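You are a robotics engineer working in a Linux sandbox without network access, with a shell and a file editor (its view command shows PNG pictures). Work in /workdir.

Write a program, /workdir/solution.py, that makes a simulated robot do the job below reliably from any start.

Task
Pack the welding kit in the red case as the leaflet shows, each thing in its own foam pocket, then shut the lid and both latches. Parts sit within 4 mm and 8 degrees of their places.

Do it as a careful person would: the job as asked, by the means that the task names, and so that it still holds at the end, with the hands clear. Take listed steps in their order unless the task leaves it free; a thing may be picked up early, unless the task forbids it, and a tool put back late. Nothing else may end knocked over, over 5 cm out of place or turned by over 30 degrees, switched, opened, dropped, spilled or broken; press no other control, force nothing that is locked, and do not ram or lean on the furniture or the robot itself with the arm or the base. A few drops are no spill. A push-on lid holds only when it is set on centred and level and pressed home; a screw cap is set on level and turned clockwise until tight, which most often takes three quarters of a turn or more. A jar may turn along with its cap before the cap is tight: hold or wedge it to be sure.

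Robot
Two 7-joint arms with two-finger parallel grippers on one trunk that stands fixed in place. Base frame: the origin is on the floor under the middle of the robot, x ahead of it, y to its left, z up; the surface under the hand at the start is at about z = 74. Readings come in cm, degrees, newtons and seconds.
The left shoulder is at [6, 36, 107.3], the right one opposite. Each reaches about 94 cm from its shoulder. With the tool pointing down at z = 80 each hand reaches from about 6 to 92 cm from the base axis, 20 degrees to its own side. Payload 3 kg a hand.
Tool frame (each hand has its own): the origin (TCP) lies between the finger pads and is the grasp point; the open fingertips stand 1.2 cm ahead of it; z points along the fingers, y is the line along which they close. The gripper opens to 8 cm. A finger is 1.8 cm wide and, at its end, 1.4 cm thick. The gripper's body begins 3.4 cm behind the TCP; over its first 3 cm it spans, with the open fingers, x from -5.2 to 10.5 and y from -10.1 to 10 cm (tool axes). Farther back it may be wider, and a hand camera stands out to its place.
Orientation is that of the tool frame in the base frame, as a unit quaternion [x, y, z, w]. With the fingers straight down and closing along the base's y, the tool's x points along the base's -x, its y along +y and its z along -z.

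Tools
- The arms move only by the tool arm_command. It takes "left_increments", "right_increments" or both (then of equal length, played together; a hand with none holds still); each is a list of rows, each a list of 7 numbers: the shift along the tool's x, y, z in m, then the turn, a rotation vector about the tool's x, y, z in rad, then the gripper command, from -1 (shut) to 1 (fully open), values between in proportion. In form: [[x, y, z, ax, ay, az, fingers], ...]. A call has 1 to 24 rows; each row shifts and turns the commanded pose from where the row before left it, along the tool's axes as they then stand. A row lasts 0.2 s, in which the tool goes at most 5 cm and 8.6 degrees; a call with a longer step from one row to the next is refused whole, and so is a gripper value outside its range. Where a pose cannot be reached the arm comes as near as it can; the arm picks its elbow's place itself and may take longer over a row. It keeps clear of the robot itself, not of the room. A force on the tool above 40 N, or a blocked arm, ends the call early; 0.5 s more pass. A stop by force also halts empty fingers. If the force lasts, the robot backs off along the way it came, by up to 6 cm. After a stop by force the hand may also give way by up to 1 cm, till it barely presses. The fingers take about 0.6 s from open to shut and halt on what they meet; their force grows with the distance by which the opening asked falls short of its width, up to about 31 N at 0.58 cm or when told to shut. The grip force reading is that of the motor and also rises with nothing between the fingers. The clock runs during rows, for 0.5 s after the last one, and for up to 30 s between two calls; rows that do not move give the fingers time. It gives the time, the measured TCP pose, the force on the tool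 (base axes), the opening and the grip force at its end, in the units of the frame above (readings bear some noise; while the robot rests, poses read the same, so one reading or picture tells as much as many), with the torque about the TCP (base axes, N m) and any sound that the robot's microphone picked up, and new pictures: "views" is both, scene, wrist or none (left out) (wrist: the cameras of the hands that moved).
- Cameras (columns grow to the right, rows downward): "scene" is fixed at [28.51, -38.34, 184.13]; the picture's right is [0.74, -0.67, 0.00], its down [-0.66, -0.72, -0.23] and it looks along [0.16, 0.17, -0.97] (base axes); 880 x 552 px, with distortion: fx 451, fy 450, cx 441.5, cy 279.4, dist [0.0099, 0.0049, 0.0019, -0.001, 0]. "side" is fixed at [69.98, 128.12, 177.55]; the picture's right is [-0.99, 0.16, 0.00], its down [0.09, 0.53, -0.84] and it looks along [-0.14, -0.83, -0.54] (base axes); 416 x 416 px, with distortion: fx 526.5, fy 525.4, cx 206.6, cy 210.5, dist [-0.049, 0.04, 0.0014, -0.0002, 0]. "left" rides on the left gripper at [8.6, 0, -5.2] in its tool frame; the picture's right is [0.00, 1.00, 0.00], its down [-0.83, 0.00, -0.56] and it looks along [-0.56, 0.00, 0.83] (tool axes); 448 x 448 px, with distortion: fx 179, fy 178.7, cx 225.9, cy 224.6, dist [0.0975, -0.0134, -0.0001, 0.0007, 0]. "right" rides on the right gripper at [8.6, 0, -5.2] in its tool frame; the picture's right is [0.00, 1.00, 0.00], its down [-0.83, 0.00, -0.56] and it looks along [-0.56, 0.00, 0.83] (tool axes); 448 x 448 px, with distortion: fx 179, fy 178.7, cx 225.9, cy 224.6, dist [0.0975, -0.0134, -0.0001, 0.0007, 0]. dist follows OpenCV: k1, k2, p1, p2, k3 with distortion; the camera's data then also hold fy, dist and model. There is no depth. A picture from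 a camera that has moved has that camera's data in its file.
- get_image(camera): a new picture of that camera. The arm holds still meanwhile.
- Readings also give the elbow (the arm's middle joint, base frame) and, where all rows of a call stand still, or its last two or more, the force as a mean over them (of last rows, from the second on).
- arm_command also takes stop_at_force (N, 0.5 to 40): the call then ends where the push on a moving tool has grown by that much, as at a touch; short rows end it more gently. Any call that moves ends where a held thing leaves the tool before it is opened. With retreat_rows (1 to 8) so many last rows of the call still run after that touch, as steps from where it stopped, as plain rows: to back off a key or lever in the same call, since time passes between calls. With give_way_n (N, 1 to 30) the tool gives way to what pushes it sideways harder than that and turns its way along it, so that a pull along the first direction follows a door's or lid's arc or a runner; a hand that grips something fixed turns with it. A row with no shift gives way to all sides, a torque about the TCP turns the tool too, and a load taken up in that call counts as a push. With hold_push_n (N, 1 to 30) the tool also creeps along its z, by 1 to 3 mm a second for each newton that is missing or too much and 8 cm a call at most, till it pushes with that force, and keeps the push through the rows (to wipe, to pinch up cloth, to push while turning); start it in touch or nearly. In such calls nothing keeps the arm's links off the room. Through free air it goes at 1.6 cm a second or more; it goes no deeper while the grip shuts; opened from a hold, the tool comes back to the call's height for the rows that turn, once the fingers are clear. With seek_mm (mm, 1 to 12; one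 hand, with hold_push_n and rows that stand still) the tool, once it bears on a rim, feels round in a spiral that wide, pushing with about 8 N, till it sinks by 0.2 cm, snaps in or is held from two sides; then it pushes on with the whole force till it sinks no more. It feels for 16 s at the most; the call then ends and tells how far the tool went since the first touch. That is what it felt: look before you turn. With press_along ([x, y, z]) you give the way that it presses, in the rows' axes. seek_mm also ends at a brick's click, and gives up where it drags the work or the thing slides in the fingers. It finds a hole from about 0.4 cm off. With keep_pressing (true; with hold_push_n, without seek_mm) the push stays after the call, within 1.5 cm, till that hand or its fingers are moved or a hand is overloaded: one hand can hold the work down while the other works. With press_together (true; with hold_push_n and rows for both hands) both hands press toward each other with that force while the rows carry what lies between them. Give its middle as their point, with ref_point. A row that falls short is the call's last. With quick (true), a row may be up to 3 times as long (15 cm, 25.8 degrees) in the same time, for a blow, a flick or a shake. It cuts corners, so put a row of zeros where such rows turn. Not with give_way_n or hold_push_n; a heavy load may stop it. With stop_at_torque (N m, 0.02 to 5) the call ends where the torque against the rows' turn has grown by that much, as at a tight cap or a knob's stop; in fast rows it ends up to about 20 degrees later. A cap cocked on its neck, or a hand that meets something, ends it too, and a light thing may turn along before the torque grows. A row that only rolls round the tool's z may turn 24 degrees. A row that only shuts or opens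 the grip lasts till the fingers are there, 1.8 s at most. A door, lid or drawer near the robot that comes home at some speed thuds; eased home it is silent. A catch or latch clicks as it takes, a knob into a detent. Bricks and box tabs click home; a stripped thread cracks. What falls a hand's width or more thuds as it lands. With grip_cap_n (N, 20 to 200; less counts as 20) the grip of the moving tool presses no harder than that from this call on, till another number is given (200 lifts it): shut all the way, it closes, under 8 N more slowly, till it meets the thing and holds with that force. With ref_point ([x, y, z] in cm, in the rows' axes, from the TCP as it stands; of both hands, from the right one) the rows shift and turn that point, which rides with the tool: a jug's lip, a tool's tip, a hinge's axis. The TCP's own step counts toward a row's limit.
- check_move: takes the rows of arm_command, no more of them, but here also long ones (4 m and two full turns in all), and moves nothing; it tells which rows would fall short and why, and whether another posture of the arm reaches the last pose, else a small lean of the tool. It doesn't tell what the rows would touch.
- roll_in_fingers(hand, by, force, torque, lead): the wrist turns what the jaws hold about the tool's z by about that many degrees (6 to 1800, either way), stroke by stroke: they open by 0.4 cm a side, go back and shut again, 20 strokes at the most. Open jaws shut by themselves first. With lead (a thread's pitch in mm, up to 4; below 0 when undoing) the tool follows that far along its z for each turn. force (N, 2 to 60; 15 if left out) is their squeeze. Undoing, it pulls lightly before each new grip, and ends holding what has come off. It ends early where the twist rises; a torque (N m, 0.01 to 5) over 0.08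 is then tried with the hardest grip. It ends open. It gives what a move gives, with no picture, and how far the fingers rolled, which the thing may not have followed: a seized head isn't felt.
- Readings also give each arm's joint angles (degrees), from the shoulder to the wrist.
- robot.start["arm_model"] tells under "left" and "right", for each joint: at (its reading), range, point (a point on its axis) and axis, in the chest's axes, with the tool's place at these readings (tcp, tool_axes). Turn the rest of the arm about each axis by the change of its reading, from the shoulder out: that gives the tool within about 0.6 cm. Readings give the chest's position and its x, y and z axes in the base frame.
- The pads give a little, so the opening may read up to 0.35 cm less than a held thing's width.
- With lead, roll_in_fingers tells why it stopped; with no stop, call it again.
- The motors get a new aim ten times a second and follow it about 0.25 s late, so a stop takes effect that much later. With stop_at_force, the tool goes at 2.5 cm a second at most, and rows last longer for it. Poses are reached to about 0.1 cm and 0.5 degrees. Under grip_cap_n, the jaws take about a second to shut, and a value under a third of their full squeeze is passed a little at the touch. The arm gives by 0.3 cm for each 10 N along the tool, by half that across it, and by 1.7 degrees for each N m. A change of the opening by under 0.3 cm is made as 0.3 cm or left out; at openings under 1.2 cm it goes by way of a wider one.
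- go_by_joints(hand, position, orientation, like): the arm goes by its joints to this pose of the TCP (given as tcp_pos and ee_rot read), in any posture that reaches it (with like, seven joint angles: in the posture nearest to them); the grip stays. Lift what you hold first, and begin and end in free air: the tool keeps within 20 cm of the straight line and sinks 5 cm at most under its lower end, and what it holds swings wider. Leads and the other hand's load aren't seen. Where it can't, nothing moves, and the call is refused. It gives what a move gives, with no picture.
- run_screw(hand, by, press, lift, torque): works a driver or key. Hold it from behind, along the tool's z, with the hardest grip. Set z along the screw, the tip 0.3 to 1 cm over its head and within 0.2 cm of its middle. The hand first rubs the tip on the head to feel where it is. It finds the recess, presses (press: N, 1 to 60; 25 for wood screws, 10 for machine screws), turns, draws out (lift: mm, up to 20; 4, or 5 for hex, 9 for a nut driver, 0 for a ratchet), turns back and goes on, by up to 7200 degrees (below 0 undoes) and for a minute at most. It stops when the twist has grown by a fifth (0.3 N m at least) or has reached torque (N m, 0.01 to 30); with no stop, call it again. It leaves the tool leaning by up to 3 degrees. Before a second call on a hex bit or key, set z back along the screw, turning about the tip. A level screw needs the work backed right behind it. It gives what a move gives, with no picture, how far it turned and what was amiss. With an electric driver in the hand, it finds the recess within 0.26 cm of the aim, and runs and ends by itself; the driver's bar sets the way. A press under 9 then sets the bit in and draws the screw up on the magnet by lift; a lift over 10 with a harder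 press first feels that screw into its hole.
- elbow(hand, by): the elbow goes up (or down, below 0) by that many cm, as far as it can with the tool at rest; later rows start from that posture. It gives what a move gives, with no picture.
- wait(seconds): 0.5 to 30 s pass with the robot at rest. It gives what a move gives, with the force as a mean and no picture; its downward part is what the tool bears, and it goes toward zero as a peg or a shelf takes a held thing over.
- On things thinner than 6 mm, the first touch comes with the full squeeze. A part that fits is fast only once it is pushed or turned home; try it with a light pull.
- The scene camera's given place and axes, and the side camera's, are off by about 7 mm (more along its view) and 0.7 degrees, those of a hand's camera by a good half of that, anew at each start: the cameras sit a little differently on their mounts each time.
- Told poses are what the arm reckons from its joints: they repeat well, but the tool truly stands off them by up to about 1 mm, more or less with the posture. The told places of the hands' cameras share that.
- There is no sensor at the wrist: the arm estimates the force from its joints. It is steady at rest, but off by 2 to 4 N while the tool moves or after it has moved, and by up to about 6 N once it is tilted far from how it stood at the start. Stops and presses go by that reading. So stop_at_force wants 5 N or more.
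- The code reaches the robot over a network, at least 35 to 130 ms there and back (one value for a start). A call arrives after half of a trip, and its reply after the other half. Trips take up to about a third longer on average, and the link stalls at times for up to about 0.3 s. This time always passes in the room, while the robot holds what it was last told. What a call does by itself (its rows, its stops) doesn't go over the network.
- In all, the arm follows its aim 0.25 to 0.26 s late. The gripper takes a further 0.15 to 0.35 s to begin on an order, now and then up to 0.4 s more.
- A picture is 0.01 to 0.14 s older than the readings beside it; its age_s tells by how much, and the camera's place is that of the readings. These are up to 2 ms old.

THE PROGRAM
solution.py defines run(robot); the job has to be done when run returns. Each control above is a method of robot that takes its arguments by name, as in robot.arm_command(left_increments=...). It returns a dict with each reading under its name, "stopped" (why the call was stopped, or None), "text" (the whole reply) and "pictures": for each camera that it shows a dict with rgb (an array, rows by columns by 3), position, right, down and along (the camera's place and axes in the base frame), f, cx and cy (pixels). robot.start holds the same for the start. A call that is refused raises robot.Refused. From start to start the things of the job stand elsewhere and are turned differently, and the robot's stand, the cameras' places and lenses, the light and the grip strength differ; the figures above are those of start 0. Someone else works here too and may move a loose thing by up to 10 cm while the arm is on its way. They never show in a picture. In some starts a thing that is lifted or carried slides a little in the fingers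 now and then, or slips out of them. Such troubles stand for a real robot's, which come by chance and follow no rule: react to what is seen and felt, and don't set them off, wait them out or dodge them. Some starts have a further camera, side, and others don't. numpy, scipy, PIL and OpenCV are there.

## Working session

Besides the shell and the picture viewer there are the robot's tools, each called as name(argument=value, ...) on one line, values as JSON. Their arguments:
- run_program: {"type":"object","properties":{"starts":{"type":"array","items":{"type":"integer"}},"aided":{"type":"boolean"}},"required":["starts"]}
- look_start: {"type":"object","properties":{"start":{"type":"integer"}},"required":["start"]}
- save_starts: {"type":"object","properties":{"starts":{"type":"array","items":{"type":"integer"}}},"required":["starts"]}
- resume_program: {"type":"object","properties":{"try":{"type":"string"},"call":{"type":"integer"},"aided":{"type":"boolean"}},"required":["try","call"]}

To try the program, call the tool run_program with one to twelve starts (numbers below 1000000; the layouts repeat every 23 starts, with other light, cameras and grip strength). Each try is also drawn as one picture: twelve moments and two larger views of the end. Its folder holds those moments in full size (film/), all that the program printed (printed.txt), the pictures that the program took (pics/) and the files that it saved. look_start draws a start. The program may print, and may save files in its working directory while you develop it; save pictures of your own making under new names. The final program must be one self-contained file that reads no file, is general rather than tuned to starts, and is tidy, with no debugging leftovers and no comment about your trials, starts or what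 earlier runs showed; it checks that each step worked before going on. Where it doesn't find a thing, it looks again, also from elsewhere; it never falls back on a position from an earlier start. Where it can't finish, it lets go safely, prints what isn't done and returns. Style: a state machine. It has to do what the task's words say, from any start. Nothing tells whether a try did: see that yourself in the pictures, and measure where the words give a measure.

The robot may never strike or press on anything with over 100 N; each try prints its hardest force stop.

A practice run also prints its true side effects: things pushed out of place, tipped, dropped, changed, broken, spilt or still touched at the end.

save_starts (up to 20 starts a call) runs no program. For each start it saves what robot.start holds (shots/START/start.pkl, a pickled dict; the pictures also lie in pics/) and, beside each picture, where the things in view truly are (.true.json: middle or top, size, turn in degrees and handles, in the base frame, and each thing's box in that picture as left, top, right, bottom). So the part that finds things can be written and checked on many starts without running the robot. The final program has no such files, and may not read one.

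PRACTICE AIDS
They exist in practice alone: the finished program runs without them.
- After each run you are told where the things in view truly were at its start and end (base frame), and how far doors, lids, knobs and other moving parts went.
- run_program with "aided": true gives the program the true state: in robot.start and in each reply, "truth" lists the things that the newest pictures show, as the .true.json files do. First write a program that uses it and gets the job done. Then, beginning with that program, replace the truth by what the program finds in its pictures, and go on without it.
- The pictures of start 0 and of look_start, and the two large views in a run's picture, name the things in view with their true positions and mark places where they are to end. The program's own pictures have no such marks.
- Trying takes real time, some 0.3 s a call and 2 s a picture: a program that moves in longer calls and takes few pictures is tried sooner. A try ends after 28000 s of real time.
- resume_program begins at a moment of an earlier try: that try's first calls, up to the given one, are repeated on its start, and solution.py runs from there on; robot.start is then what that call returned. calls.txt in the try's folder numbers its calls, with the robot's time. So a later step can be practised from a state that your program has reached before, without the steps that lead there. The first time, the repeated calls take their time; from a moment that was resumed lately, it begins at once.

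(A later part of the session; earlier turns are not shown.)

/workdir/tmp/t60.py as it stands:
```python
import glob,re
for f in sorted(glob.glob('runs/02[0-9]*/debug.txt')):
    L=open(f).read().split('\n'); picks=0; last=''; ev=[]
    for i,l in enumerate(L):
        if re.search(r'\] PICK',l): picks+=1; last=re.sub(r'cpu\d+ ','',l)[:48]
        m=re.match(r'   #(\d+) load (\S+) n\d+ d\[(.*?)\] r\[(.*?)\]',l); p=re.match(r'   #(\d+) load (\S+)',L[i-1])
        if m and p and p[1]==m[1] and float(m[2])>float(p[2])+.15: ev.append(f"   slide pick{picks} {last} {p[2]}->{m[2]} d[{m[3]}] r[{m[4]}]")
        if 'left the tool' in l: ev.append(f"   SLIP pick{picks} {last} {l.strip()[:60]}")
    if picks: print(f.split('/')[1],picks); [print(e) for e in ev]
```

```bash
cd /workdir && sed -n 250,500p src/f_plan.py
```

```text
        other = self.other(arm)
        pose = hold.pose(self.scene.case, hold.low) if hold else other.parking
        return self.scene.fixtures(hold.low if hold else None) + self.scene.things(without) + other.solids(pose)

    def obstacles_now(self, arm):
        return self.scene.fixtures() + self.scene.things() + self.other(arm).solids()

    def route(self, arm, goal):
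        """A way that also stays above any small thing that has not been seen yet."""
        bench, *solids = self.obstacles_now(arm)
        lowest = arm.hand_room(np.array([arm.aim, goal]), [bench], arm.opening, arm.load, 5).min()
        return Router(arm, solids + [bench.moved(shift(z=np.clip(lowest - 1.2, 0, 3.5)))], self.chance).route(goal)

    def retreat(self, arm):
        """The roomiest pose a little way up or back from where an arm has stopped."""
        back = -unit(arm.pose[:3, 2] * (1, 1, 0))
        poses = [shift(*(back * far + (0, 0, up))) @ arm.pose for far, up in ((0, 3), (2, 2), (3, 0), (0, 1), (0, 0))]
        return poses[arm.room(poses, self.obstacles_now(arm), arm.width, arm.load).argmax()]

    def viewpoint(self, arms, target, far, hold=None, facing=None, oblique=0.0):
        """An arm and a pose from which its camera sees a point from about so far and so oblique."""
        poses, costs = [], []
        for yaw, tilt, up, scale in itertools.product(range(0, 360, 30), (0, 20, -20), (0, 17, 34), (1, 1.35, 1.8)):
            pose = tool((0, 0, 0), yaw) @ spin(y=tilt)
            way = (pose @ spin(y=up - CAMERA_SLANT))[:3, 2]
            poses.append(shift(*(target - way * far * scale - pose[:3, :3] @ CAMERA_AT)) @ pose)
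            costs.append(abs(CAMERA_SLANT - up - tilt - oblique) + 0.6 * abs(tilt) + 0.2 * up + 60 * (scale - 1))
        best = (np.inf, None, None)
        for arm in arms:
            solids = self.obstacles(arm, hold)
            totals = (np.array(costs) + 10 * self.jitter(len(costs)) + 0.3 * np.linalg.norm(target - arm.shoulder)
                      + [0.15 * apart(pose, arm.aim if facing is None else facing)[1] for pose in poses])
            for batch in np.array_split(np.argsort(totals), 9):
                rooms = arm.room([poses[k] for k in batch], solids, FULL_OPENING)
                good = [k for k, room in zip(batch, rooms) if room > 1.2 and poses[k][2, 3] > BENCH_HEIGHT + 6
                        and not hidden(solids, carry(poses[k], CAMERA_AT), target[None] + (0, 0, 1), 0, 0.75).any()]
                if good:
                    best = min(best, (totals[good[0]], arm, poses[good[0]]), key=lambda option: option[0])
                    break
        if best[1] is None:
            raise NoWay("no camera gets a view of that place")
        return best[1:]

    def insertions(self, arm, options, pocket, margin=0.1):
        """For each grasp: the cost of packing with it, and the part's frame in the pocket's as it is let go."""
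        kind = pocket.kind
        solids = self.scene.fixtures(LID_OPEN) + self.scene.things() + self.other(arm).solids(self.other(arm).parking)
        turns = [spin(z=yaw) for yaw in np.arange(0, 360, kind.repeat or 15)]
        seats = np.array([[self.scene.case @ pocket.pose @ turn @ grasp.after for turn in turns] for grasp in options])
        seats, same = np.unique(np.round(seats.reshape(-1, 4, 4), 6) + 0.0, axis=0, return_inverse=True)
        openings = np.zeros(len(seats))
        openings[same.ravel()] = np.repeat([grasp.width + self.RELEASE for grasp in options], len(turns))
        costs, heights = np.full(len(seats), np.inf), np.zeros(len(seats))
        untried = arm.room(shift(z=kind.depth + self.PLACE_HOVER) @ seats, solids, openings) > margin + 0.4
        for height in np.arange(0, kind.depth - margin - 0.1, 0.1):
            if untried.any():
                rooms = arm.room(shift(z=height) @ seats[untried], solids, openings[untried], enough=0.3)
                costs[untried] = np.where(rooms > margin / 2, 4 * height + 5 * (0.3 - rooms), np.inf)
                heights[untried] = height
                untried &= np.isinf(costs)
        costs += self.jitter(len(seats)) + [0.004 * apart(seat, tool(seat[:3, 3]))[1] for seat in seats]
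        return [(costs[row].min(), shift(z=heights[row][costs[row].argmin()]) @ turns[costs[row].argmin()])
                for row in same.reshape(len(options), -1)]

    def pickups(self, arm, kind, options, pose, solids):
        """For each grasp: the cost of taking a part at a pose with it, and how wide to open for that."""
        ways = np.array([grasp.way(pose) for grasp in options])
        ways = np.concatenate([ways, (ways[:, 1:2] + ways[:, 2:]) / 2], 1)
        spans, margins = np.array([(grasp.span, 0.1 if grasp.plain else 0.03) for grasp in options]).T
        costs, openings = np.full(len(ways), np.inf), np.zeros(len(ways))
        free = min(0.2, kind.skin.clearance(solids, pose[None], 1)[0] - 0.05)
        for play in (1.2, 0.6):
            chosen = np.flatnonzero(np.isinf(costs) & (spans + play <= FULL_OPENING))
            least = np.full(len(ways), 0.4)
            for stage, extra in enumerate((0, 0, 0.5, 0)):
                rooms = arm.room(ways[chosen, stage], solids, spans[chosen] + play, enough=0.4 + extra)
                carried = ways[chosen, stage] @ np.reshape([inverse(options[k].after) for k in chosen], (-1, 4, 4))
                least[chosen] = np.minimum(least[chosen], rooms - extra)
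                chosen = chosen[(rooms > margins[chosen]) & (kind.skin.clearance(solids, carried, 0.3) > free)]
            costs[chosen] = [options[k].cost + 8 * (0.4 - least[k]) + 2 * (1.2 - play) for k in chosen]
            openings[chosen] = spans[chosen] + play
        for k in np.flatnonzero(np.isfinite(costs)):
            at = ways[k, 0]
            costs[k] += 0.004 * apart(at, tool(at[:3, 3]))[1] + 0.04 * np.linalg.norm(at[:3, 3] - arm.shoulder)
        return costs + self.jitter(len(ways)), openings

    def picks(self, part, options, holds, pose=None):
        """The ways to take a part with these grasps while the lid is held so, each with its cost."""
        result = []
        for hold in filter(None, holds) if self.scene.behind_lid(part) else holds:
            for arm in [self.other(hold.arm)] if hold else self.arms:
                costs, openings = self.pickups(arm, part.kind, options, part.pose if pose is None else pose,
                                               self.obstacles(arm, hold, part))
                result += [(costs[k], Pick(arm, part, options[k], openings[k], hold))
                           for k in np.flatnonzero(np.isfinite(costs))]
        return sorted(result, key=lambda way: way[0])

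    def direct_pick(self, part, pocket, hold):
        """The best pick after which the part can go straight into its pocket."""
        ways, totals = self.picks(part, plain_grasps(part.kind), [hold]), []
        for arm in self.arms:
            own = [(cost, pick) for cost, pick in ways if pick.arm is arm]
            if own:
                packings = self.insertions(arm, [pick.grasp for _, pick in own], pocket)
                totals += [(cost + more, pick) for (cost, pick), (more, _) in zip(own, packings) if np.isfinite(more)]
        return replace(min(totals, key=lambda way: way[0])[1], direct=True) if totals else None

    def holds(self, hold):
        """The lid left open, held as it is now, and held by any other arm."""
        present = [hold] if hold else []
        return [None] + present + [other for other in self.lid_holds() if not hold or other.arm is not hold.arm]

    def staged_pick(self, part, hold):
        """The best pick after which the part can be set down where it is easy to take."""
        ways = self.picks(part, grasps(part.kind), self.holds(hold))
        ways.sort(key=lambda way: way[0] + 3 * (way[1].hold is not hold))
        for _, pick in ways[:3] + ways[3::len(ways) // 4 + 1]:
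            load = Load(part.kind, inverse(pick.grasp.after), pick.grasp.width)
            if self.resting_place(pick.arm, load, part.pose, pick.hold, part) is not None:
                return pick
        return None

    def pull(self, part, hold):
        """The shortest way to draw a part along the bench to where it can be picked."""
        kind, holds = part.kind, self.holds(hold)
        starts = self.picks(part, presses(kind), holds) if kind.tops else []
        options = list({pick.grasp: None for _, pick in starts})
        around = self.scene.fixtures(LID_OPEN)[1:] + self.scene.things(part)
        for length in (4, 7, 10) if starts else ():
            ways = []
            for yaw in kind.pulls:
                step = (part.pose @ spin(z=yaw))[:3, 0] * length
                poses = np.array([shift(*step * share) @ part.pose for share in np.linspace(0, 1, length + 1)])
                rooms = kind.skin.clearance(around, poses, 0.5)
                if rooms.min() > rooms[0] - 0.1 and self.scene.on_bench(poses[-1]):
                    ends = {(pick.arm, pick.hold, pick.grasp): cost for cost, pick in self.picks(part, options, holds, poses[-1])}
                    drags = [(cost + ends[pick.arm, pick.hold, pick.grasp], pick) for cost, pick in starts
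                             if (pick.arm, pick.hold, pick.grasp) in ends]
                    after = drags and self.picks(part, grasps(kind), holds, poses[-1])
                    if len(after) > 3:
                        cost, pick = min(drags, key=lambda way: way[0])
                        ways.append((cost + 2 * after[3][0], replace(pick, opening=0, pull=step)))
            if ways:
                return min(ways, key=lambda way: way[0])[1]
        return None

    def pick(self, part, pocket, hold=None):
        """The best way to get a part: straight into its pocket, else by a resting place, else by a pull."""
        return self.direct_pick(part, pocket, hold) or self.staged_pick(part, hold) or self.pull(part, hold)

    def clear_up(self, part, hold):
        """A pick that takes a near neighbour of a part away."""
        gaps = {other: distance(other.solids, carry(part.pose, part.kind.shell)).min()
                for other in self.scene.loose if other is not part and other.kind.grips}
        near = sorted((other for other in gaps if gaps[other] < 5), key=gaps.get)
        return next(filter(None, (self.staged_pick(other, hold) for other in near)), None)

    def resting_place(self, arm, load, near, hold=None, without=None):
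        """A frame on the bench at which the load can be set down, to be packed from there."""
        scene, kind, options = self.scene, load.kind, plain_grasps(load.kind)
        pocket = next(pocket for pocket in scene.empty_pockets() if pocket.kind is kind)
        packing = {hand: [grasp for grasp, (cost, _) in zip(options, self.insertions(hand, options, pocket, 0.12))
                          if np.isfinite(cost)] for hand in self.arms}
        spots = plane_points(scene.bench, np.arange(-18, 25, 2.0), np.arange(-42, 48, 2.0), -FOAM_HEIGHT).reshape(-1, 3)
        things = scene.fixtures(LID_OPEN)[1:] + scene.things(without)
        spots = spots[distance(things, spots + (0, 0, 1.5)) > 3]
        turns = np.array([spin(z=yaw) for yaw in range(0, 360, 15 if kind.repeat else 45)])
        poses = (np.array([frame(spot) for spot in spots]).reshape(-1, 1, 4, 4) @ turns).reshape(-1, 4, 4)
        bounds = moved(scene.bench, [box(-40, -20.6, -60, 150, -5, 5), box(10, 48, -27, 27, -5, 5), box(-40, 48, 46, 90, -5, 5)])
        rooms = Skin(cloud(kind.solids, 1.5), 3).clearance(things + bounds, poses, 4)
        costs = 0.04 * np.linalg.norm((poses - near)[:, :3, 3], axis=1) - rooms + self.jitter(len(poses))
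        poses = poses[[k for k in np.argsort(costs) if rooms[k] > 1.0]]
        now, later = self.obstacles(arm, hold, without), scene.fixtures(LID_OPEN) + scene.things(without)
        for first in range(0, len(poses), 200):
            batch = poses[first:first + 200]
            batch = batch[arm.room(batch @ inverse(load.pose), now, load.width + 1.2) > 0.1]
            for pose in batch[::len(batch) // 5 + 1]:
                if (np.isfinite(self.pickups(arm, kind, [held(load)], pose, now)[0][0])
                        and any(np.isfinite(self.pickups(hand, kind, choice, pose, later)[0]).sum() > 1
                                for hand, choice in packing.items() if choice)):
                    return pose
        return None

    def lid_holds(self, lows=(12, 20, 30)):
        """For each arm that can, its best way of taking the lid down to one of these angles."""
        scene, holds = self.scene, []
        for arm in self.arms:
            choices = itertools.product(lows, LATCHES, (0, -15, 15, 30), (-10, -25, -40, -55))
            others = scene.things() + self.other(arm).solids(self.other(arm).parking)
            for low, latch, *tilts in sorted(choices, key=lambda c: (
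                    2 * c[0] - 1.5 * c[1] * np.sign(arm.shoulder[1]) + 0.4 * abs(c[2]) + 0.2 * abs(c[3]))):
                hold = LidHold(arm, latch, tuple(tilts), low)
                stages = hold.swing(LID_OPEN, low, 0, 25) + hold.swing(low, LID_OPEN, 0, 25)[1:]
                poses = [hold.pose(scene.case, *stage) for stage in stages]
                around = [poses[end] @ shift(z=-4) for end in (0, -1)] + (hold.unfolding(scene.case) if low else [])
                if arm.postures(poses + around)[1].all() and all(
                        arm.room(pose, scene.fixtures(angle, []) + others, 5)[0] > 0.3
                        for pose, (angle, _) in zip(poses, stages)):
                    holds.append(hold)
                    break
        return holds

    def shutting_hold(self):
        holds = self.lid_holds((0,))
        if not holds:
            raise NoWay("no arm can take the lid all the way down")
        return holds[int(self.whim) % len(holds)]

    def touch(self, pocket):
        """An arm, a pose and an opening with which the fingertips rest on top of a packed part."""
        kind, seat = pocket.kind, level(self.scene.case, FOAM_TOP) @ self.scene.packed[pocket]
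        grip = kind.grips[0]
        top, opening = kind.tops[0] if kind.tops else (0, 0, kind.height), max(0.0, grip.width - 2)
        poses = np.array([seat @ frame(top, (0, 0, yaw)) @ tilted_tool(tilt, 0.05)[0]
                          for tilt in TILTS[:9] for yaw in grip.yaws])
        ways = []
        for arm in self.arms:
            solids = self.obstacles(arm, None, pocket)
            good = np.all([arm.room(shift(z=up) @ poses, solids, opening) > 0.05 for up in (0, 4)], axis=0)
            ways += [(slant(pose) + 0.1 * apart(pose, arm.aim)[0], arm, pose) for pose in poses[good]]
        if not ways:
            raise NoWay(f"the packed {kind.name} cannot be touched")
        return *min(ways, key=lambda way: way[0])[1:], opening

    def latch_push(self, latch):
        """An arm and the poses through which its shut fingertips fold a latch down, leaning as they must."""
        corners = np.array([(x, y, FINGERTIP) for x in (-0.9, 0.9) for y in (-1.4, 1.4)])
        angles, leans = np.array([-50, *range(-10, 91, 10)]), np.array([-15, -9, -4, 3, 10, 18, 26, 34])

        def pose(angle, hand, radius):
            tips = carry(hand, corners)
            lead = tips @ (1, 0, -1)
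            point = np.add((-12.9, latch, 3.1), carry(spin(y=-angle), (-radius, 0, 0.15)))
            return self.scene.case @ shift(*(point - tips[lead > lead.max() - 0.1].mean(0))) @ hand

        for radius, aside in itertools.product((2.8, 2.4), (0, 14, 21, 27, 33, 39)):
            ways = []
            for arm, yaw, side in itertools.product(self.arms, (0, 180, -15, 15, 165, 195), {aside, -aside}):
                hand = tool((0, 0, 0), yaw, (side, 0, 0))
                poses = np.array([[pose(angle, spin(y=lean) @ hand, radius) for lean in leans] for angle in angles])
                solids = self.scene.fixtures(0, []) + self.other(arm).solids(self.other(arm).parking)
                good = (arm.room(poses, solids, 0).reshape(poses.shape[:2]) > 0.05) & (leans < 87 - angles[:, None])
                chosen = good.argmax(1)
                arc = list(poses[np.arange(len(angles)), chosen])
                if good.any(1).all() and np.ptp(arm.postures(arc)[0][:, 6]) < 120:
                    ways.append((leans[chosen].max() + abs((yaw + 90) % 180 - 90) + 0.01 * yaw + 9 * self.jitter(1)[0], arm, arc))
            if ways:
                return min(ways, key=lambda way: way[0])[1:]
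        raise NoWay("no arm reaches the latch")
```

```bash
cd /workdir && sed -n 1,330p src/g_job.py
```

```text
# ---------------------------------------------------------------------------- the job

class State(Enum):
    FIND_CASE = auto()
    CALIBRATE = auto()
    SURVEY = auto()
    CHOOSE = auto()
    SEARCH = auto()
    INSPECT = auto()
    PULL = auto()
    PICK = auto()
    SET_DOWN = auto()
    INSERT = auto()
    CHECK = auto()
    PRESS = auto()
    REVIEW = auto()
    SHUT = auto()
    LATCH = auto()
    RECOVER = auto()
    FINISH = auto()


class Job:
    """The state machine. Each state is the method of its name, which gives the next state."""

    BENCH_POINTS = [(-17, -34), (-2, -33), (14, -33), (29, -35), (-18, -14), (-18, 6),
                    (-17, 27), (-16, 45), (-1, 46), (0, 28), (14, 28), (16, 43), (31, 37)]
    POINTS_BEHIND_LID = [(24, -16), (24, 0), (24, 16)]
    PECKS = [(0, 0, 0), *0.1 * circle(6), *0.2 * circle(8)]
    PATIENCE = {State.CHOOSE: 40, State.SEARCH: 8, State.RECOVER: 10, State.PRESS: 6, State.SHUT: 4, State.LATCH: 7}

    def __init__(self, robot):
        self.robot = robot
        self.arms = [Arm(robot, "right"), Arm(robot, "left")]
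        self.scene = self.planner = None
        self.hold = self.plan = None
        self.doubtful = None
        self.lost_at = None
        self.unlatched = list(LATCHES)
        self.resume = State.FIND_CASE
        self.visits = Counter()
        self.most_packed = 0

    def run(self):
        state = State.FIND_CASE
        while state is not State.FINISH and self.visits[state] < self.PATIENCE.get(state, 30):
            note(self, state)
            self.visits[state] += 1
            try:
                state = getattr(self, state.name.lower())()
            except (Setback, self.robot.Refused) as setback:
                print(f"{state.name}: {setback}")
                state = State.RECOVER
        self.finish()

    @property
    def pocket(self):
        return self.scene.empty_pockets()[0]

    # Moves and looks that several states share

    def go(self, arm, goal):
        """Takes an arm to a pose by a clear way. The other one is parked unless it holds the lid."""
        other = self.planner.other(arm)
        if not (self.hold and self.hold.arm is other):
            self.park(other)
        for pose, angles in self.planner.route(arm, goal):
            arm.swing(pose, angles)

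    def park(self, arm):
        if apart(arm.aim, arm.parking)[0] > 1:
            for pose, angles in self.planner.route(arm, arm.parking):
                arm.swing(pose, angles)

    def free_arms(self):
        return [arm for arm in self.arms if not arm.load and not (self.hold and self.hold.arm is arm)]

    def look_at(self, arms, target, far, **wishes):
        arm, pose = self.planner.viewpoint(arms, target, far, self.hold, **wishes)
        self.go(arm, pose)
        if arm.opening < FULL_OPENING:
            arm.grip(FULL_OPENING)
        return arm.look()

    def scan(self, points, far=21, **wishes):
        """Looks at as many of these points of the bench as can be seen, for the things that are missing."""
        views = []
        for point in points:
            try:
                views.append(self.look_at(self.free_arms(), carry(self.scene.bench, (*point, -FOAM_HEIGHT)),
                                          far, **wishes))
            except NoWay as reason:
                note(self, "no look", point, reason)
        self.scene.detect(views)

    def scan_behind_lid(self, kinds, far=20, oblique=15):
        for hold in self.planner.holds(self.hold)[1:]:
            if any(self.scene.missing(kind) for kind in kinds):
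                self.set_lid(hold)
                self.scan(self.POINTS_BEHIND_LID, far, oblique=oblique)

    def update_case(self, view, solids=()):
        scene = self.scene
        ways = [scene.fit_case] * bool(scene.empty_pockets()) + [scene.fit_full_case] * bool(scene.packed)
        for way, reaches in itertools.product(ways, ((3, 2, 1.5, 1.5), (9, 6, 4, 3, 2, 1.5))):
            found = way([view], reaches, solids=solids)
            note(self, "case", found, self.scene.case)
            if found.agreement > (0.6 if way == scene.fit_case else 0.45) and found.count > 35:
                scene.case = found.pose
                return
        raise Setback("the foam does not show where it was")

    def take_lid(self, hold):
        """Pinches a latch of the lid by its edges."""
        arm, scene = hold.arm, self.scene
        if scene.lid == LID_OPEN:
            self.update_case(self.look_at([arm], carry(scene.case, (-3, hold.latch / 2, 0)), 18))
        else:
            self.park(arm)
        pinch = hold.pose(scene.case, scene.lid, scene.folds[hold.latch])
        arm.grip(5.5)
        self.go(arm, pinch @ shift(z=-4))
        arm.move(pinch, stop_at_force=10)
        arm.grip(0, 20)
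        self.hold = hold
        self.swing_lid(scene.lid)

    def swing_lid(self, angle):
        hold, scene = self.hold, self.scene
        stages = hold.swing(scene.lid, angle, scene.folds[hold.latch])
        poses = [hold.pose(scene.case, *stage) for stage in stages]
        hold.arm.travel(*poses, step=1.5)
        scene.lid, scene.folds[hold.latch] = stages[nearest(poses, hold.arm.pose)]
        hold.arm.check_arrival()
        if not hold.firm:
            raise Setback("the latch is not between the fingers")

    def leave_lid(self):
        """Lets go of the latch. On the open lid, its flap is then stood up again."""
        hold, scene, self.hold = self.hold, self.scene, None
        hold.arm.grip(5.5)
        hold.arm.move(hold.arm.aim @ shift(z=-5))
        if scene.lid == LID_OPEN:
            hold.arm.grip(0)
            hold.arm.move(*hold.unfolding(scene.case), step=0.7, stop_at_force=12)
            scene.folds[hold.latch] = hold.UPRIGHT

    def set_lid(self, hold):
        """Has the lid held low in the given way, or stand open."""
        if not self.hold and self.scene.lid < LID_OPEN:
            self.take_lid(self.planner.shutting_hold())
        if self.hold and self.hold != hold:
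            self.park(self.planner.other(self.hold.arm))
            self.swing_lid(LID_OPEN - 1)
            self.scene.lid = LID_OPEN
            self.leave_lid()
        if hold and not self.hold:
            self.take_lid(hold)
            self.swing_lid(hold.low)

    def lose(self, part, views):
        """Forgets a part that is not where it was thought to be, and looks for it in the views."""
        self.scene.forget(part)
        self.lost_at = part.pose[:3, 3]
        self.scene.detect(views)
        return State.CHOOSE

    def approach(self):
        """Brings the fingers over the chosen part and fits it once more. Tells whether it is still there."""
        arm, part = self.plan.arm, self.plan.part
        arm.grip(self.plan.opening)
        self.go(arm, self.plan.grasp.way(part.pose)[2])
        views = [view for view in part.views if view.arm is arm] + [arm.look()]
        found = self.scene.fit_part(views, part, (4, 2.5, 1.5, 1.5))
        note(self, "hover", found, part.pose, part.kind)
        if not part.kind.repeat:
            found.pose[:3, :3] = part.pose[:3, :3]
        part.views = ()
        last = self.scene.fit_part(views[-1:], Part(part.kind, found.pose), (1.5,), part)
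        note(self, "last", last, found.pose, part.kind)
        if last.count > 15 and last.agreement < 0.35 or apart(found.pose, part.pose)[0] > 0.6:
            return False
        part.pose = found.pose
        return True

    def fit_load(self, arm, view, doubt, reaches=(5, 3, 2, 1.5)):
        """Fits the frame of the load in the tool's. The doubt's axes are level, with y across the fingers."""
        axes = spin(z=heading(arm.pose @ spin(z=90)) - 90)
        found = fit([view], arm.load.kind.edges, arm.pose @ arm.load.pose, doubt, reaches, axes=axes)
        note(self, "load", found, arm.pose @ arm.load.pose, arm.load.kind, axes)
        return replace(found, pose=inverse(arm.pose) @ found.pose)

    def follow_slide(self, arm, view):
        """Notices whether the load has slid in the fingers."""
        load = arm.load
        now = self.fit_load(arm, view, (0.01,) * 6, (1.5,))
        if now.agreement < load.agreement - 0.15:
            slid = self.fit_load(arm, view, (0.1, 0.02, 0.4, 0.2, 6, 1), (16, 10, 6, 3, 2, 1.5))
            if slid.agreement > now.agreement + 0.15:
                load.pose, load.agreement = slid.pose, slid.agreement

    def sits_well(self, pocket, views):
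        """Whether the views show a packed part down in its pocket."""
        seat = self.scene.case @ self.scene.packed[pocket]
        found = self.scene.fit_packed(views, pocket)
        note(self, "check", found, seat, pocket.kind)
        return found.agreement > 0.55 and found.pose[2, 3] - seat[2, 3] < 0.25 and slant(found.pose) < 4

    # The states

    def find_case(self):
        for arm in self.arms:
            arm.move(shift(z=max(0.0, 122 - arm.aim[2, 3])) @ arm.aim, arm.parking, step=4)
        arm = self.arms[0]
        for at in ((40, -18, 120), (48, -28, 122), (36, -5, 118)):
            arm.move(tool(at) @ spin(y=10), step=4)
            view = arm.look()
            scene = Scene(spot_case(view))
            found = scene.fit_case([view], (5, 4, 3, 2, 1.5))
            note(self, "spot", found, scene.case)
            if found.agreement > 0.6:
                self.scene = Scene(level(found.pose, FOAM_TOP))
                self.planner = Planner(self.scene, self.arms)
                return State.CALIBRATE
        raise Setback("the case is not in sight")

    def calibrate(self):
        """Learns from the foam's pockets how each hand's camera sits on its mount."""
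        self.resume = State.CALIBRATE
        for arm, y in zip(self.arms, (-4, 3)):
            views = []
            for far, yaw, oblique in ((30, 0, 10), (21, 80, 10), (16, 0, 34), (15, 0, 0), (20, -80, 10), (15, -80, 34)):
                views.append(self.look_at([arm], carry(self.scene.case, (-3, y, 0)), far,
                                          facing=tool((0, 0, 0), yaw), oblique=oblique))
                found = self.scene.fit_case(views, (8, 6, 4, 3, 2, 1.5), arm)
                self.scene.case = found.pose
            note(self, "calibrate", found, self.scene.case)
            if found.agreement < 0.7:
                raise Setback(f"the {arm.side} camera's pictures do not agree")
        self.scene.bench = level(self.scene.case, FOAM_TOP)
        return State.SURVEY

    def survey(self):
        self.resume = State.SURVEY
        self.set_lid(None)
        self.scan(self.BENCH_POINTS)
        self.resume = State.CHOOSE
        self.scan_behind_lid(KIT)
        return State.CHOOSE

    def choose(self):
        """Plans how to get a part for the leaflet's next pocket, if need be by first moving a neighbour away."""
        scene, planner = self.scene, self.planner
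        if not scene.empty_pockets():
            return State.REVIEW
        kind = self.pocket.kind
        parts = sorted((part for part in scene.loose if part.kind is kind), key=lambda part: (
            not part.views, not part.staged, scene.behind_lid(part) != bool(self.hold)))
        plans = itertools.chain((planner.pick(part, self.pocket, self.hold) for part in parts),
                                (planner.clear_up(part, self.hold) for part in parts if not scene.missing(kind)))
        self.plan = next(filter(None, plans), None)
        if self.plan:
            self.set_lid(self.plan.hold)
            if not self.plan.part.views:
                return State.INSPECT
            return State.PICK if self.plan.pull is None else State.PULL
        if scene.missing(kind):
            return State.SEARCH
        for part in parts:
            scene.forget(part)
        raise Setback(f"the {kind.name} cannot be reached")

    def search(self):
        """Looks for the next part: round where it went missing, behind the lid and all over the bench."""
        scene, kind, turn = self.scene, self.pocket.kind, self.visits[State.SEARCH]
        lost_at, self.lost_at = self.lost_at, None
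        if lost_at is not None:
            middle = carry(inverse(scene.bench), lost_at)[:2]
            self.scan([middle], 22)
            if scene.missing(kind):
                self.scan(middle + 8 * circle(4)[:, :2], 17)
            return State.CHOOSE
        if turn % 3 == 0:
            scene.mistakes.clear()
        if self.hold:
            self.scan_behind_lid([kind], 16, 10 * (turn % 4))
        if scene.missing(kind):
            self.set_lid(None)
            self.scan(self.BENCH_POINTS + self.planner.chance.uniform(-4, 4, 2), 18, oblique=10 * (turn % 3))
            self.scan_behind_lid([kind], 16, 10 * (turn % 4))
        return State.CHOOSE

    def inspect(self):
        """Looks at the chosen part from near by, to see that it is there and is what it seemed."""
        arm, part, views = self.plan.arm, self.plan.part, []
        for oblique in (0, 30):
            views.append(self.look_at([arm], carry(part.pose, (*part.kind.grips[0].at[:2], part.kind.height / 2)),
                                      10 + 0.8 * part.kind.radius, facing=part.pose @ self.plan.grasp.before,
                                      oblique=oblique))
            kind, found = self.scene.identify(views[-1], part)
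            note(self, "inspect", found, part.pose, kind)
            if found.agreement > 0.45:
                break
        else:
            return self.lose(part, views)
        same = kind is part.kind and apart(found.pose, part.pose)[0] < 0.3
        self.scene.confirm(part, kind, found.pose, views[-1:])
        return State.PICK if same and self.plan.direct else State.CHOOSE

    def pull(self):
        """Draws a part out of a tight place by pressing on it."""
        arm, part = self.plan.arm, self.plan.part
        if not self.approach():
            return State.INSPECT
        at, lifted, hover = self.plan.grasp.way(part.pose)
        arm.move(hover, lifted, step=0.5, stop_at_force=8)
        arm.move(at, step=0.1)
        arm.travel(shift(*self.plan.pull) @ at, step=0.3, stop_at_force=15)
        part.pose = shift(*(arm.pose - at)[:2, 3]) @ part.pose
        arm.move(*self.plan.grasp.way(part.pose)[1:], step=0.5)
        return State.CHOOSE

    def pick(self):
        arm, part, grasp = self.plan.arm, self.plan.part, self.plan.grasp
        if not self.approach():
            return State.INSPECT
        at, lifted, hover = grasp.way(part.pose)
        arm.move(hover, lifted, at, step=0.5, stop_at_force=8)
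```

```bash
cd /workdir && sed -n 330,530p src/g_job.py; cat dev/debug.py; cat build.sh
```

```text
        arm.move(hover, lifted, at, step=0.5, stop_at_force=8)
        in_tool = inverse(arm.pose) @ at @ inverse(grasp.after)
        arm.grip(0)
        if not grasp.width - 0.45 < arm.width < grasp.span + 0.25:
            closed = arm.width
            arm.grip(self.plan.opening)
            arm.move(lifted, hover, step=1)
            raise Setback(f"the fingers closed to {closed} cm on the {part.kind.name}")
        self.scene.loose.remove(part)
        arm.load = Load(part.kind, shift(y=-(in_tool @ grasp.after)[1, 3]) @ in_tool, arm.width)
        turn = 0.1 if not part.kind.repeat else 2 if grasp.plain else 8
        found = self.fit_load(arm, arm.look(), (0.02 if grasp.plain else 0.3, 0.1, 0.05, 0.3, 0.1, turn))
        arm.load.pose, arm.load.agreement = found.pose, found.agreement
        arm.move(lifted, hover, step=1)
        return State.INSERT if self.plan.direct else State.SET_DOWN

    def set_down(self):
        """Puts the part on a free spot of the bench, from which it can be packed."""
        arm = self.plan.arm
        load = arm.load
        spot = self.planner.resting_place(arm, load, arm.pose, self.hold)
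        if spot is None and self.hold:
            self.set_lid(None)
            spot = self.planner.resting_place(arm, load, arm.pose)
        if spot is None:
            raise Setback(f"there is no place to set the {load.kind.name} down")
        self.go(arm, held(load).way(spot)[2])
        self.follow_slide(arm, arm.look())
        at, lifted, hover = held(load).way(spot)
        arm.move(hover, lifted, step=0.5, stop_at_force=8)
        arm.travel(shift(z=-0.1) @ at, step=0.05, stop_at_force=5)
        note(self, "set", arm, at)
        self.scene.loose.append(Part(load.kind, spot, staged=True))
        arm.release(0.8)
        arm.move(lifted, hover, step=1)
        return State.CHOOSE

    def insert(self):
        """Lowers the part into its pocket. If it meets the foam, it looks again and then feels round."""
        arm, scene, pocket = self.plan.arm, self.scene, self.pocket
        load, depth = arm.load, pocket.kind.depth
        cost, seat = self.planner.insertions(arm, [held(load)], pocket, 0)[0]
        if np.isinf(cost):
            return State.SET_DOWN
        low, high = seat[2, 3], depth + Planner.PLACE_HOVER

        def over(height, aside=(0, 0, 0)):
            return shift(*aside[:2], height - low) @ scene.case @ pocket.pose @ seat @ inverse(load.pose)

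        self.set_lid(None)
        self.go(arm, over(high))
        for pecks in (self.PECKS[:1], self.PECKS):
            view = arm.look()
            self.follow_slide(arm, view)
            self.update_case(view, moved(arm.pose @ load.pose, load.kind.solids))
            arm.move(over(high), over(depth + 0.4), step=1, stop_at_force=10)
            for aside in pecks:
                arm.move(over(depth + 0.25, aside), step=0.3)
                stopped = arm.travel(over(low or -0.2, aside), step=0.08, stop_at_force=6)
                note(self, "down", arm, over(0), stopped, low)
                if arm.pose[2, 3] - over(0)[2, 3] < max(low + 0.12, depth - 0.5):
                    arm.release(Planner.RELEASE)
                    scene.packed[pocket] = pocket.pose @ spin(z=heading(seat))
                    self.doubtful = pocket
                    arm.move(shift(z=high - low) @ arm.aim, step=1)
                    return State.CHECK
                arm.move(over(depth + 0.25, aside), step=0.3)
            arm.move(over(high), step=1)
        print(f"INSERT: the {pocket.kind.name} does not go in")
        return State.SET_DOWN

    def check(self):
        pocket, arm = self.doubtful, self.plan.arm
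        if not (self.sits_well(pocket, [arm.look()]) or self.sits_well(pocket, [self.look_at(
                [arm], carry(self.scene.case @ pocket.pose, (0, 0, 2)), 11 + 0.8 * pocket.kind.radius, oblique=20)])):
            return State.PRESS
        return self.accept()

    def accept(self):
        self.doubtful = None
        if len(self.scene.packed) > self.most_packed:
            self.most_packed = len(self.scene.packed)
            self.visits.clear()
            self.planner.whim = 0.0
        return State.CHOOSE

    def press(self):
        """Presses a doubtful part down and feels how high it stands. If that is wrong, it is to be packed anew."""
        scene, pocket = self.scene, self.doubtful
        if pocket.kind is WELDER:
            return self.accept()
        arm, on_top, opening = self.planner.touch(pocket)
        arm.grip(opening)
        self.go(arm, shift(z=4) @ on_top)
        arm.travel(shift(z=2) @ on_top, step=0.5, stop_at_force=6)
        arm.travel(shift(z=-0.6) @ on_top, step=0.08, stop_at_force=8)
        proud = arm.pose[2, 3] - on_top[2, 3]
        note(self, "proud", proud)
        arm.move(shift(z=4) @ on_top, step=1)
        if -0.4 < proud < 0.3:
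            return self.accept()
        seat, self.doubtful = scene.packed.pop(pocket), None
        if proud > 0:
            scene.loose.append(Part(pocket.kind, shift(z=max(proud, pocket.kind.depth / 2)) @ scene.case @ seat))
            if not self.planner.pick(scene.loose[-1], pocket):
                print(f"PRESS: the {pocket.kind.name} stands {proud:.1f} cm high and cannot be taken out")
                scene.loose.pop()
                scene.packed[pocket] = seat
        return State.CHOOSE

    def review(self):
        """Makes sure that everything is still in its pocket."""
        self.set_lid(None)
        views = [self.look_at(self.arms, carry(self.scene.case, (-1, y, 0)), 19, oblique=10) for y in (11, 0, -11)]
        self.update_case(views[1])
        for pocket in POCKETS:
            if not self.sits_well(pocket, views) and pocket not in self.visits:
                self.visits[pocket] += 1
                self.doubtful = pocket
                return State.PRESS
        return State.SHUT

    def shut(self):
        hold, scene = self.planner.shutting_hold(), self.scene
        self.take_lid(hold)
        self.swing_lid(6)
        hold.arm.travel(hold.pose(scene.case, 1.5), step=0.15, stop_at_force=8)
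        gap = hold.arm.pose[2, 3] - hold.pose(scene.case, 2)[2, 3]
        note(self, "gap", gap)
        if gap > 0.6:
            raise Setback("the lid does not go all the way down")
        scene.lid = 0
        self.resume = State.LATCH
        self.leave_lid()
        return State.LATCH

    def latch(self):
        """Folds a latch down with the shut fingertips until it clicks."""
        self.unlatched.reverse()
        arm, arc = self.planner.latch_push(self.unlatched[-1])
        arm.grip(0)
        self.go(arm, arc[0])
        arm.sounds = ""
        if not arm.travel(*arc, step=0.4, stop_at_force=20):
            further = 0.2 if "click" in arm.sounds else 0.5 + 0.15 * self.visits[State.LATCH]
            arm.travel(shift(*self.scene.case[:3, 0] * further) @ arc[-1], step=0.1, stop_at_force=10)
        clicked = "click" in arm.sounds
        arm.move(*arc[nearest(arc, arm.aim)::-1], step=1)
        if clicked:
            self.unlatched.pop()
        return State.LATCH if self.unlatched else State.FINISH

    def recover(self):
        """Takes stock of what the hands hold, backs them off, and looks again at the case and its lid."""
        if not self.planner:
            return self.resume
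        scene = self.scene
        self.planner.whim += 1.0
        for arm in self.arms:
            if arm.load and not arm.holds_load:
                self.lost_at, arm.load = arm.pose[:3, 3], None
            if not (self.hold and self.hold.arm is arm):
                arm.travel(self.planner.retreat(arm), step=0.5, stop_at_force=10)
        if self.hold and not self.hold.firm:
            self.leave_lid()
        elif self.hold and abs(scene.lid - self.hold.low) > 1:
            self.park(self.planner.other(self.hold.arm))
            self.swing_lid(self.hold.low or 20)
        if not self.hold and self.resume is State.CHOOSE:
            view = self.look_at(self.free_arms(), carry(scene.case, (-2, 0, 0)), 28, oblique=15)
            scene.lid = 0 if scene.shows_lid_shut(view) else LID_OPEN
            if scene.lid:
                self.update_case(view)
        if any(arm.load for arm in self.arms):
            return State.SET_DOWN
        return State.PRESS if self.doubtful else self.resume

    def finish(self):
        """Lets go of whatever is held, takes the hands away and says what is not done."""
        steps = [lambda: any(arm.load for arm in self.arms) and self.set_down(),
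                 lambda: [arm.lay_down() for arm in self.arms if arm.load],
                 lambda: self.hold and self.set_lid(None),
                 lambda: self.hold and self.leave_lid()]
        for step in steps + [lambda arm=arm: self.park(arm) for arm in self.arms if self.planner]:
            try:
                step()
            except (Setback, self.robot.Refused) as setback:
                print(f"FINISH: {setback}")
        undone = [f"pack the {pocket.kind.name}" for pocket in (self.scene.empty_pockets() if self.scene else POCKETS)]
        undone += ["shut the lid"] * (self.resume is not State.LATCH) + ["close a latch"] * len(self.unlatched)
        print("Not done: " + ", ".join(undone) if undone else "The kit is packed, the lid shut and both latches closed.")


def run(robot):
    Job(robot).run()


# ---- development only: notes and logs
import pickle, time, os
np.set_printoptions(suppress=True, precision=2, linewidth=170)
LOG = dict(log=[], notes=[])
import builtins
_dbg = open('debug.txt', 'w')
def print(*a, show=False):
    builtins.print(*a, file=_dbg, flush=True)
    if show: builtins.print(*a)
_look = Arm.look
def _logged_look(self):
    v = _look(self); r = self.reply
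    pic = {k: x for k, x in r['pictures'][self.side].items()}
    LOG['log'].append(dict(side=self.side, pic=pic, tool=self.pose, width=self.width, truth=r.get('truth'), time=r['time'], load=self.load and (self.load.kind.name, self.load.pose.copy())))
    return v
Arm.look = _logged_look
def _delta(a, b):
    return f"d{(a[:3,3]-b[:3,3])} r{Rotation.from_matrix(a[:3,:3]@b[:3,:3].T).as_rotvec(degrees=True).round(1)}"
def note(job, what, *a):
    t = max(arm.reply['time'] for arm in job.arms); n = len(LOG['log']) - 1
    if isinstance(what, State):
        extra = ''
        if what in (State.INSPECT, State.PICK, State.PULL):
            p = job.plan; g = p.part.pose @ p.grasp.before
            extra = f"{p.part.kind.name} {carry(inverse(job.scene.bench),p.part.pose[:3,3])[:2].round(1)} {p.arm.side} yaw{np.degrees(np.arctan2(-g[0,1]-g[1,0],g[1,1]-g[0,0])):.0f} slant{slant(g):.0f} skew{apart(p.grasp.before,p.grasp.after)[1]:.0f} open{p.opening:.1f} lid{job.scene.lid} {'direct' if p.direct else ''} {'' if p.pull is None else p.pull}"
        if what is State.CHOOSE and job.scene and len(job.scene.loose) != getattr(job, '_n', 0) - 1:
            extra = ' '.join(f"{p.kind.name.replace(' ','')[:9]}{tuple(carry(inverse(job.scene.bench),p.pose[:3,3])[:2].round().astype(int).tolist())+((round(heading(p.pose)),) if p.kind.repeat else ())}".replace(' ','') for p in job.scene.loose)
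        if what is State.CHOOSE: job._n = len(job.scene.loose)
        print(f"[{t:.0f}s cpu{time.process_time():.0f} call{CALLS[0]}] {what.name} {extra}")
    elif a and isinstance(a[0], Fit):
        f = a[0]; ref = a[1]
        if what == 'load': text = _delta(inverse(a[3]) @ f.pose, inverse(a[3]) @ ref)
        else: text = _delta(f.pose, ref)
        print(f"   #{n} {what} {f.agreement:.2f} n{f.count} {text}" + (f" z{f.pose[2,3]:.2f}" if what != 'load' else ''))
        LOG['notes'].append((n, what, f.pose, a[2].name if len(a) > 2 else None, job.scene and job.scene.case.copy()))
    elif a and isinstance(a[0], Arm):
        print(f"   {what} {_delta(a[0].pose, a[1])} F{a[0].force} w{a[0].width} q{a[0].angles.round()} {a[2:]}")
    else:
        print('  ', what, *a)
CALLS = [0]
class Counting:
    def __init__(s, r): s.r = r
    def __getattr__(s, k):
        f = getattr(s.r, k)
        if k in ('start', 'Refused'): return f
        def call(**kw):
            CALLS[0] += 1; out = f(**kw)
            heard = [l for l in out['text'].split('\n') if 'heard' in l]
            if heard or out.get('stopped'): print(f"      call{CALLS[0]} {k}", heard, out.get('stopped'))
            return out
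        return call
def script(job): job.run()
def run(robot):
    job = Job(Counting(robot))
    try: script(job)
    finally:
        LOG.update(case=job.scene and job.scene.bench, mounts={a.side: a.mount for a in job.arms}, cameras={a.side: a.camera for a in job.arms})
        print('mounts', [(a.mount[:3,3], turn_of(a.mount)) for a in job.arms])
        pickle.dump(LOG, open('log.pkl', 'wb'))
#!/bin/bash
cd /workdir && cat src/[a-g]_*.py "$@" > solution.py
```

```bash
cd /workdir && ls runs | tail -12; cat tmp/feas.py; cat tmp/why.py; python tmp/t60.py 2>&1 | tail -40
```

```text
022_start12
022_start3
022_start5
023_start5
024_start10
024_start13
024_start14
024_start15
024_start19
024_start20
024_start3
024_start7
import sys; sys.path.insert(0,'/workdir/tmp')
from show import *
import time
np.set_printoptions(suppress=True,precision=1)
L=pickle.load(open('/workdir/tmp/layouts.pkl','rb'))
KEYS={1:(18.3,-32.2,65),2:(20.7,-17,-76),3:(19.6,-26.6,-73),4:(18.8,-25,-73),5:(18.3,-25,-81),6:(28,-15,-146),8:(21,-32,11),9:(21.8,-16.3,-25),11:(19,-14,-89),12:(19,-8,10),13:(20,-28,0),16:(18,-30,-54),17:(24,-28,-10),18:(22,-22,16),19:(19,-34,28),20:(13.4,-26.3,-90),22:(24,-32,8)}
class R: pass
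def kind_of(n):
    for k in S.KIT:
        if k.name in n: return k
def setup(k,seed=0):
    r=R(); r.start=pickle.load(open(f'/workdir/shots/{k}/start.pkl','rb')); arms=[S.Arm(r,'right'),S.Arm(r,'left')]
    c=L[k]['case']; sc=S.Scene(S.frame((c[0,3],c[1,3],76.18),(0,0,S.heading(c))))
    for t in L[k]['things']:
        kd=kind_of(t['name'])
        if kd is not S.KEY: sc.loose.append(S.Part(kd,S.frame((*t['centre'][:2],74),(0,0,t['yaw']))))
    rng=np.random.default_rng(k+seed)
    while True:
        u,v,y=KEYS[k] if k in KEYS and not seed else (rng.uniform(15,32),rng.uniform(-22,10),rng.uniform(-180,180))
        p=sc.case@S.frame((u,v,-2.18),(0,0,y))
        if k in KEYS and not seed or S.distance(sc.fixtures()[1:]+sc.things(),S.carry(p,S.KEY.shell)).min()>1.5: break
    sc.loose.append(S.Part(S.KEY,p))
    return sc,arms,S.Planner(sc,arms)
def yaw(p): return np.degrees(np.arctan2(-p[0,1]-p[1,0],p[1,1]-p[0,0]))*-1
if __name__=='__main__':
  for k in map(int,sys.argv[1:]):
    sc,arms,pl=setup(k); t0=time.time()
    out=[f"L{k} "+' '.join(f"{h.arm.side[0]}{h.latch:.0f}/{h.low}" for h in pl.lid_holds())]
    for pocket in S.POCKETS:
        ps=[p for p in sc.loose if p.kind is pocket.kind]
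        if not ps: continue
        for p in ps:
            t=time.time(); pk=pl.pick(p,pocket)
            if pk: break
        uv=S.carry(S.inverse(sc.case),p.pose[:3,3])
        nm=''.join(w[:3] for w in p.kind.name.split()[:2])
        if pk is None: out.append(f"!!{nm}({uv[0]:.0f},{uv[1]:.0f},{S.heading(p.pose):.0f})")
        elif not pk.direct:
            g=pk.grasp; sk=S.apart(g.before,g.after)[1]
            out.append(f"{nm}({uv[0]:.0f},{uv[1]:.0f}){pk.arm.side[0]}"+('L' if pk.hold else '')+f"t{S.slant(g.after):.0f}"+(f's{sk:.0f}' if sk>1 else '')+(f' PULL{pk.pull[:2]}' if pk.pull is not None else ''))
        sc.loose.remove(p); sc.packed[pocket]=pocket.pose
    print(' '.join(out),round(time.time()-t0),flush=True)
from feas import *
def why(arm,pose,solids,opening,case):
    an,ok=arm.postures([pose])
    if not ok[0]:
        bad=[f"j{i+1}={a:.0f}" for i,a in enumerate(an[0]) if not arm.limits[i,0]<=a<=arm.limits[i,1]]; return 'reach '+' '.join(bad)
    m,r=arm.links(an); res=[]
    for s in solids:
        d=s.distance(m[0])-r-arm.ELBOW_PLAY; res.append((d.min(),f'link{d.argmin()}',s))
        for nm,(p,pad) in zip(('fing','palm','cam','wrist'),[(S.cloud(b,.7),p) for b,p in ((S.fingers(opening),0),(S.PALM,.3),(S.CAMERA_BODY,.3),(S.WRIST,.3))]): res.append((s.distance(S.carry(pose,p)).min()-pad,nm,s))
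    d,nm,s=min(res,key=lambda x:x[0]); return f"{d:.1f} {nm}/{S.carry(S.inverse(case),s.pose[:3,3]).round().astype(int)}"
def prep(k,name,at,seed=0):
    sc,arms,pl=setup(k,seed)
    p=min([p for p in sc.loose if name in p.kind.name],key=lambda p:np.linalg.norm(S.carry(S.inverse(sc.case),p.pose[:3,3])[:2]-at))
    sc.loose=[q for q in sc.loose if S.KIT.index(q.kind)>=S.KIT.index(p.kind)]
    for po in S.POCKETS:
        if S.KIT.index(po.kind)<S.KIT.index(p.kind): sc.packed[po]=po.pose
    return sc,arms,pl,p
def go(k,name,at,n=2,seed=0):
    sc,arms,pl,p=prep(k,name,at,seed)
    print('L',k,name,S.carry(S.inverse(sc.case),p.pose[:3,3]),round(S.heading(p.pose)))
    for hold in [None]+pl.lid_holds():
      for arm in ([pl.other(hold.arm)] if hold else arms[at[1]>0:][:1]):
        so=pl.obstacles(arm,hold,p); G=S.grasps(p.kind); W=np.array([g.way(p.pose) for g in G]); op=np.array([g.span+.6 for g in G])
        r=np.min([arm.hand_room(W[:,j],so,op) for j in range(3)],0); o=np.argsort(-r)[:1]; r2=np.min([arm.room(W[:,j],so,op) for j in range(3)],0); o=list(dict.fromkeys(list(o)+list(np.argsort(-r2)[:1])))
        for i in o: print('  ',arm.side[0]+'L'*bool(hold),f"y{yaw(W[i,0]):.0f} t{S.slant(W[i,0]):.0f} s{S.apart(G[i].before,G[i].after)[1]:.0f}",' | '.join(why(arm,w,so,op[i],sc.case) for w in W[i]))
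if __name__=='__main__':
    for a in eval(sys.argv[1]): go(*a)
   SLIP pick1 [238s call119] PICK welder [ -3.5 -34.1] right y SEARCH: the right arm did not get through (stopped in row 24
   SLIP pick1 [238s call119] PICK welder [ -3.5 -34.1] right y call784 arm_command [] stopped in row 6 (left hand): the hel
   SLIP pick1 [238s call119] PICK welder [ -3.5 -34.1] right y SEARCH: the left arm did not get through (stopped in row 6 (
022_start0 20
   SLIP pick2 [274s call133] PICK small cup die [ 8.  31.8] le call140 arm_command [] stopped in row 4 (left hand): the hel
   slide pick17 [881s call460] PICK stand foot [12.  24.4] right 0.25->0.88 d[-0.01 -0.   -0.32] r[ 0.   4.8 -0.2]
022_start12 18
   slide pick8 [542s call275] PICK coupler [21.7 46.4] left yaw 0.08->0.95 d[ 0.08 -0.   -0.27] r[-0.  -0.6 -0. ]
   slide pick18 [994s call511] PICK key [  4.  -27.9] right yaw1 0.29->0.44 d[-0.05  0.01 -0.05] r[-0.1  1.4  1.2]
022_start3 18
   slide pick9 [585s call299] PICK coupler [24.4 26.1] left yaw 0.00->0.26 d[ 0.   -0.   -0.11] r[-0.   0.9  0. ]
   SLIP pick18 [1157s call601] PICK stand foot [28.1  5.2] left call617 arm_command [] stopped in row 4 (left hand): the hel
   SLIP pick18 [1157s call601] PICK stand foot [28.1  5.2] left call630 go_by_joints ['heard: thud'] stopped (right hand): t
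   SLIP pick18 [1157s call601] PICK stand foot [28.1  5.2] left FINISH: the right arm did not get through (stopped (right ha
022_start5 19
   slide pick8 [472s call244] PICK coupler [-4.  22.8] left yaw 0.41->0.63 d[-0.09 -0.    0.16] r[ 0.  -1.6  0. ]
   slide pick14 [764s call399] PICK marker [26.6 -9.2] right yaw 0.42->0.99 d[0.01 0.01 0.01] r[-0.  -0.6 -2.1]
024_start10 16
   slide pick9 [616s call292] PICK coupler [-16.6  37.9] left y 0.16->0.60 d[ 0.03 -0.01 -0.23] r[ 0.1  1.  -0. ]
   slide pick13 [804s call391] PICK tape measure [ 21.1 -33.5] r 0.32->0.72 d[-0.08 -0.   -0.22] r[ 0.  -0.6 -0.3]
   slide pick15 [929s call446] PICK marker [ 28.3 -16.2] right y 0.27->0.47 d[-0.01  0.   -0.18] r[-0.   3.6 -0.5]
024_start13 1
024_start14 16
   slide pick8 [479s call249] PICK coupler [-13.2  32.6] left y 0.08->0.89 d[ 0.06  0.01 -0.66] r[-0.  -0.4 -0. ]
   slide pick13 [701s call374] PICK tape measure [-14.2 -24.1] r 0.17->0.80 d[ 0.26 -0.02 -0.45] r[0.1 1.8 1.2]
   slide pick16 [878s call471] PICK stand foot [28.2 16.8] left  0.04->0.68 d[-0.3  -0.01 -0.19] r[  0.  -34.5   1. ]
024_start15 7
   slide pick3 [315s call150] PICK medium cup die [ 7.5 35.9] l 0.26->0.73 d[ 0.09  0.02 -0.52] r[0.  1.1 0. ]
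   SLIP pick7 [470s call233] PICK large nose die [-7.9 23.3] l call241 go_by_joints [] stopped (left hand): the held thing 
024_start19 27
   slide pick16 [943s call492] PICK bolt [20.2 31.3] left yaw-1  0.44->0.73 d[-0.03 -0.03 -0.2 ] r[ 0.1  5.  -0.1]
   slide pick18 [1102s call569] PICK marker [ 24.1 -11.9] right  0.41->0.73 d[ 0.14  0.   -0.19] r[-0.   0.5  0.6]
   SLIP pick21 [1261s call642] PICK stand foot [13.9 39.9] left call651 go_by_joints [] stopped (left hand): the held thing 
024_start3 19
   slide pick3 [335s call161] PICK medium cup die [18.2 20.7] l 0.19->0.52 d[-0.02 -0.   -0.2 ] r[-0.1 -4.2 -0.1]
   slide pick13 [876s call459] PICK bolt [ 7.6 24.1] right yaw-6 0.24->0.49 d[-0.01  0.03  0.14] r[-0.1 -2.5 -0. ]
   slide pick14 [950s call497] PICK tape measure [ 27.4 -13.5] r 0.40->0.71 d[-0.02 -0.01 -0.  ] r[-0.2 -2.  -0. ]
   SLIP pick19 [1246s call638] PICK stand foot [  7.3 -31.8] ri call658 go_by_joints ['heard: thud'] stopped (right hand): t
024_start7 21
   slide pick10 [693s call349] PICK bolt [-16.   24.8] left yaw- 0.34->0.53 d[ 0.07 -0.02 -0.13] r[ 0.  13.9 -0.1]
```

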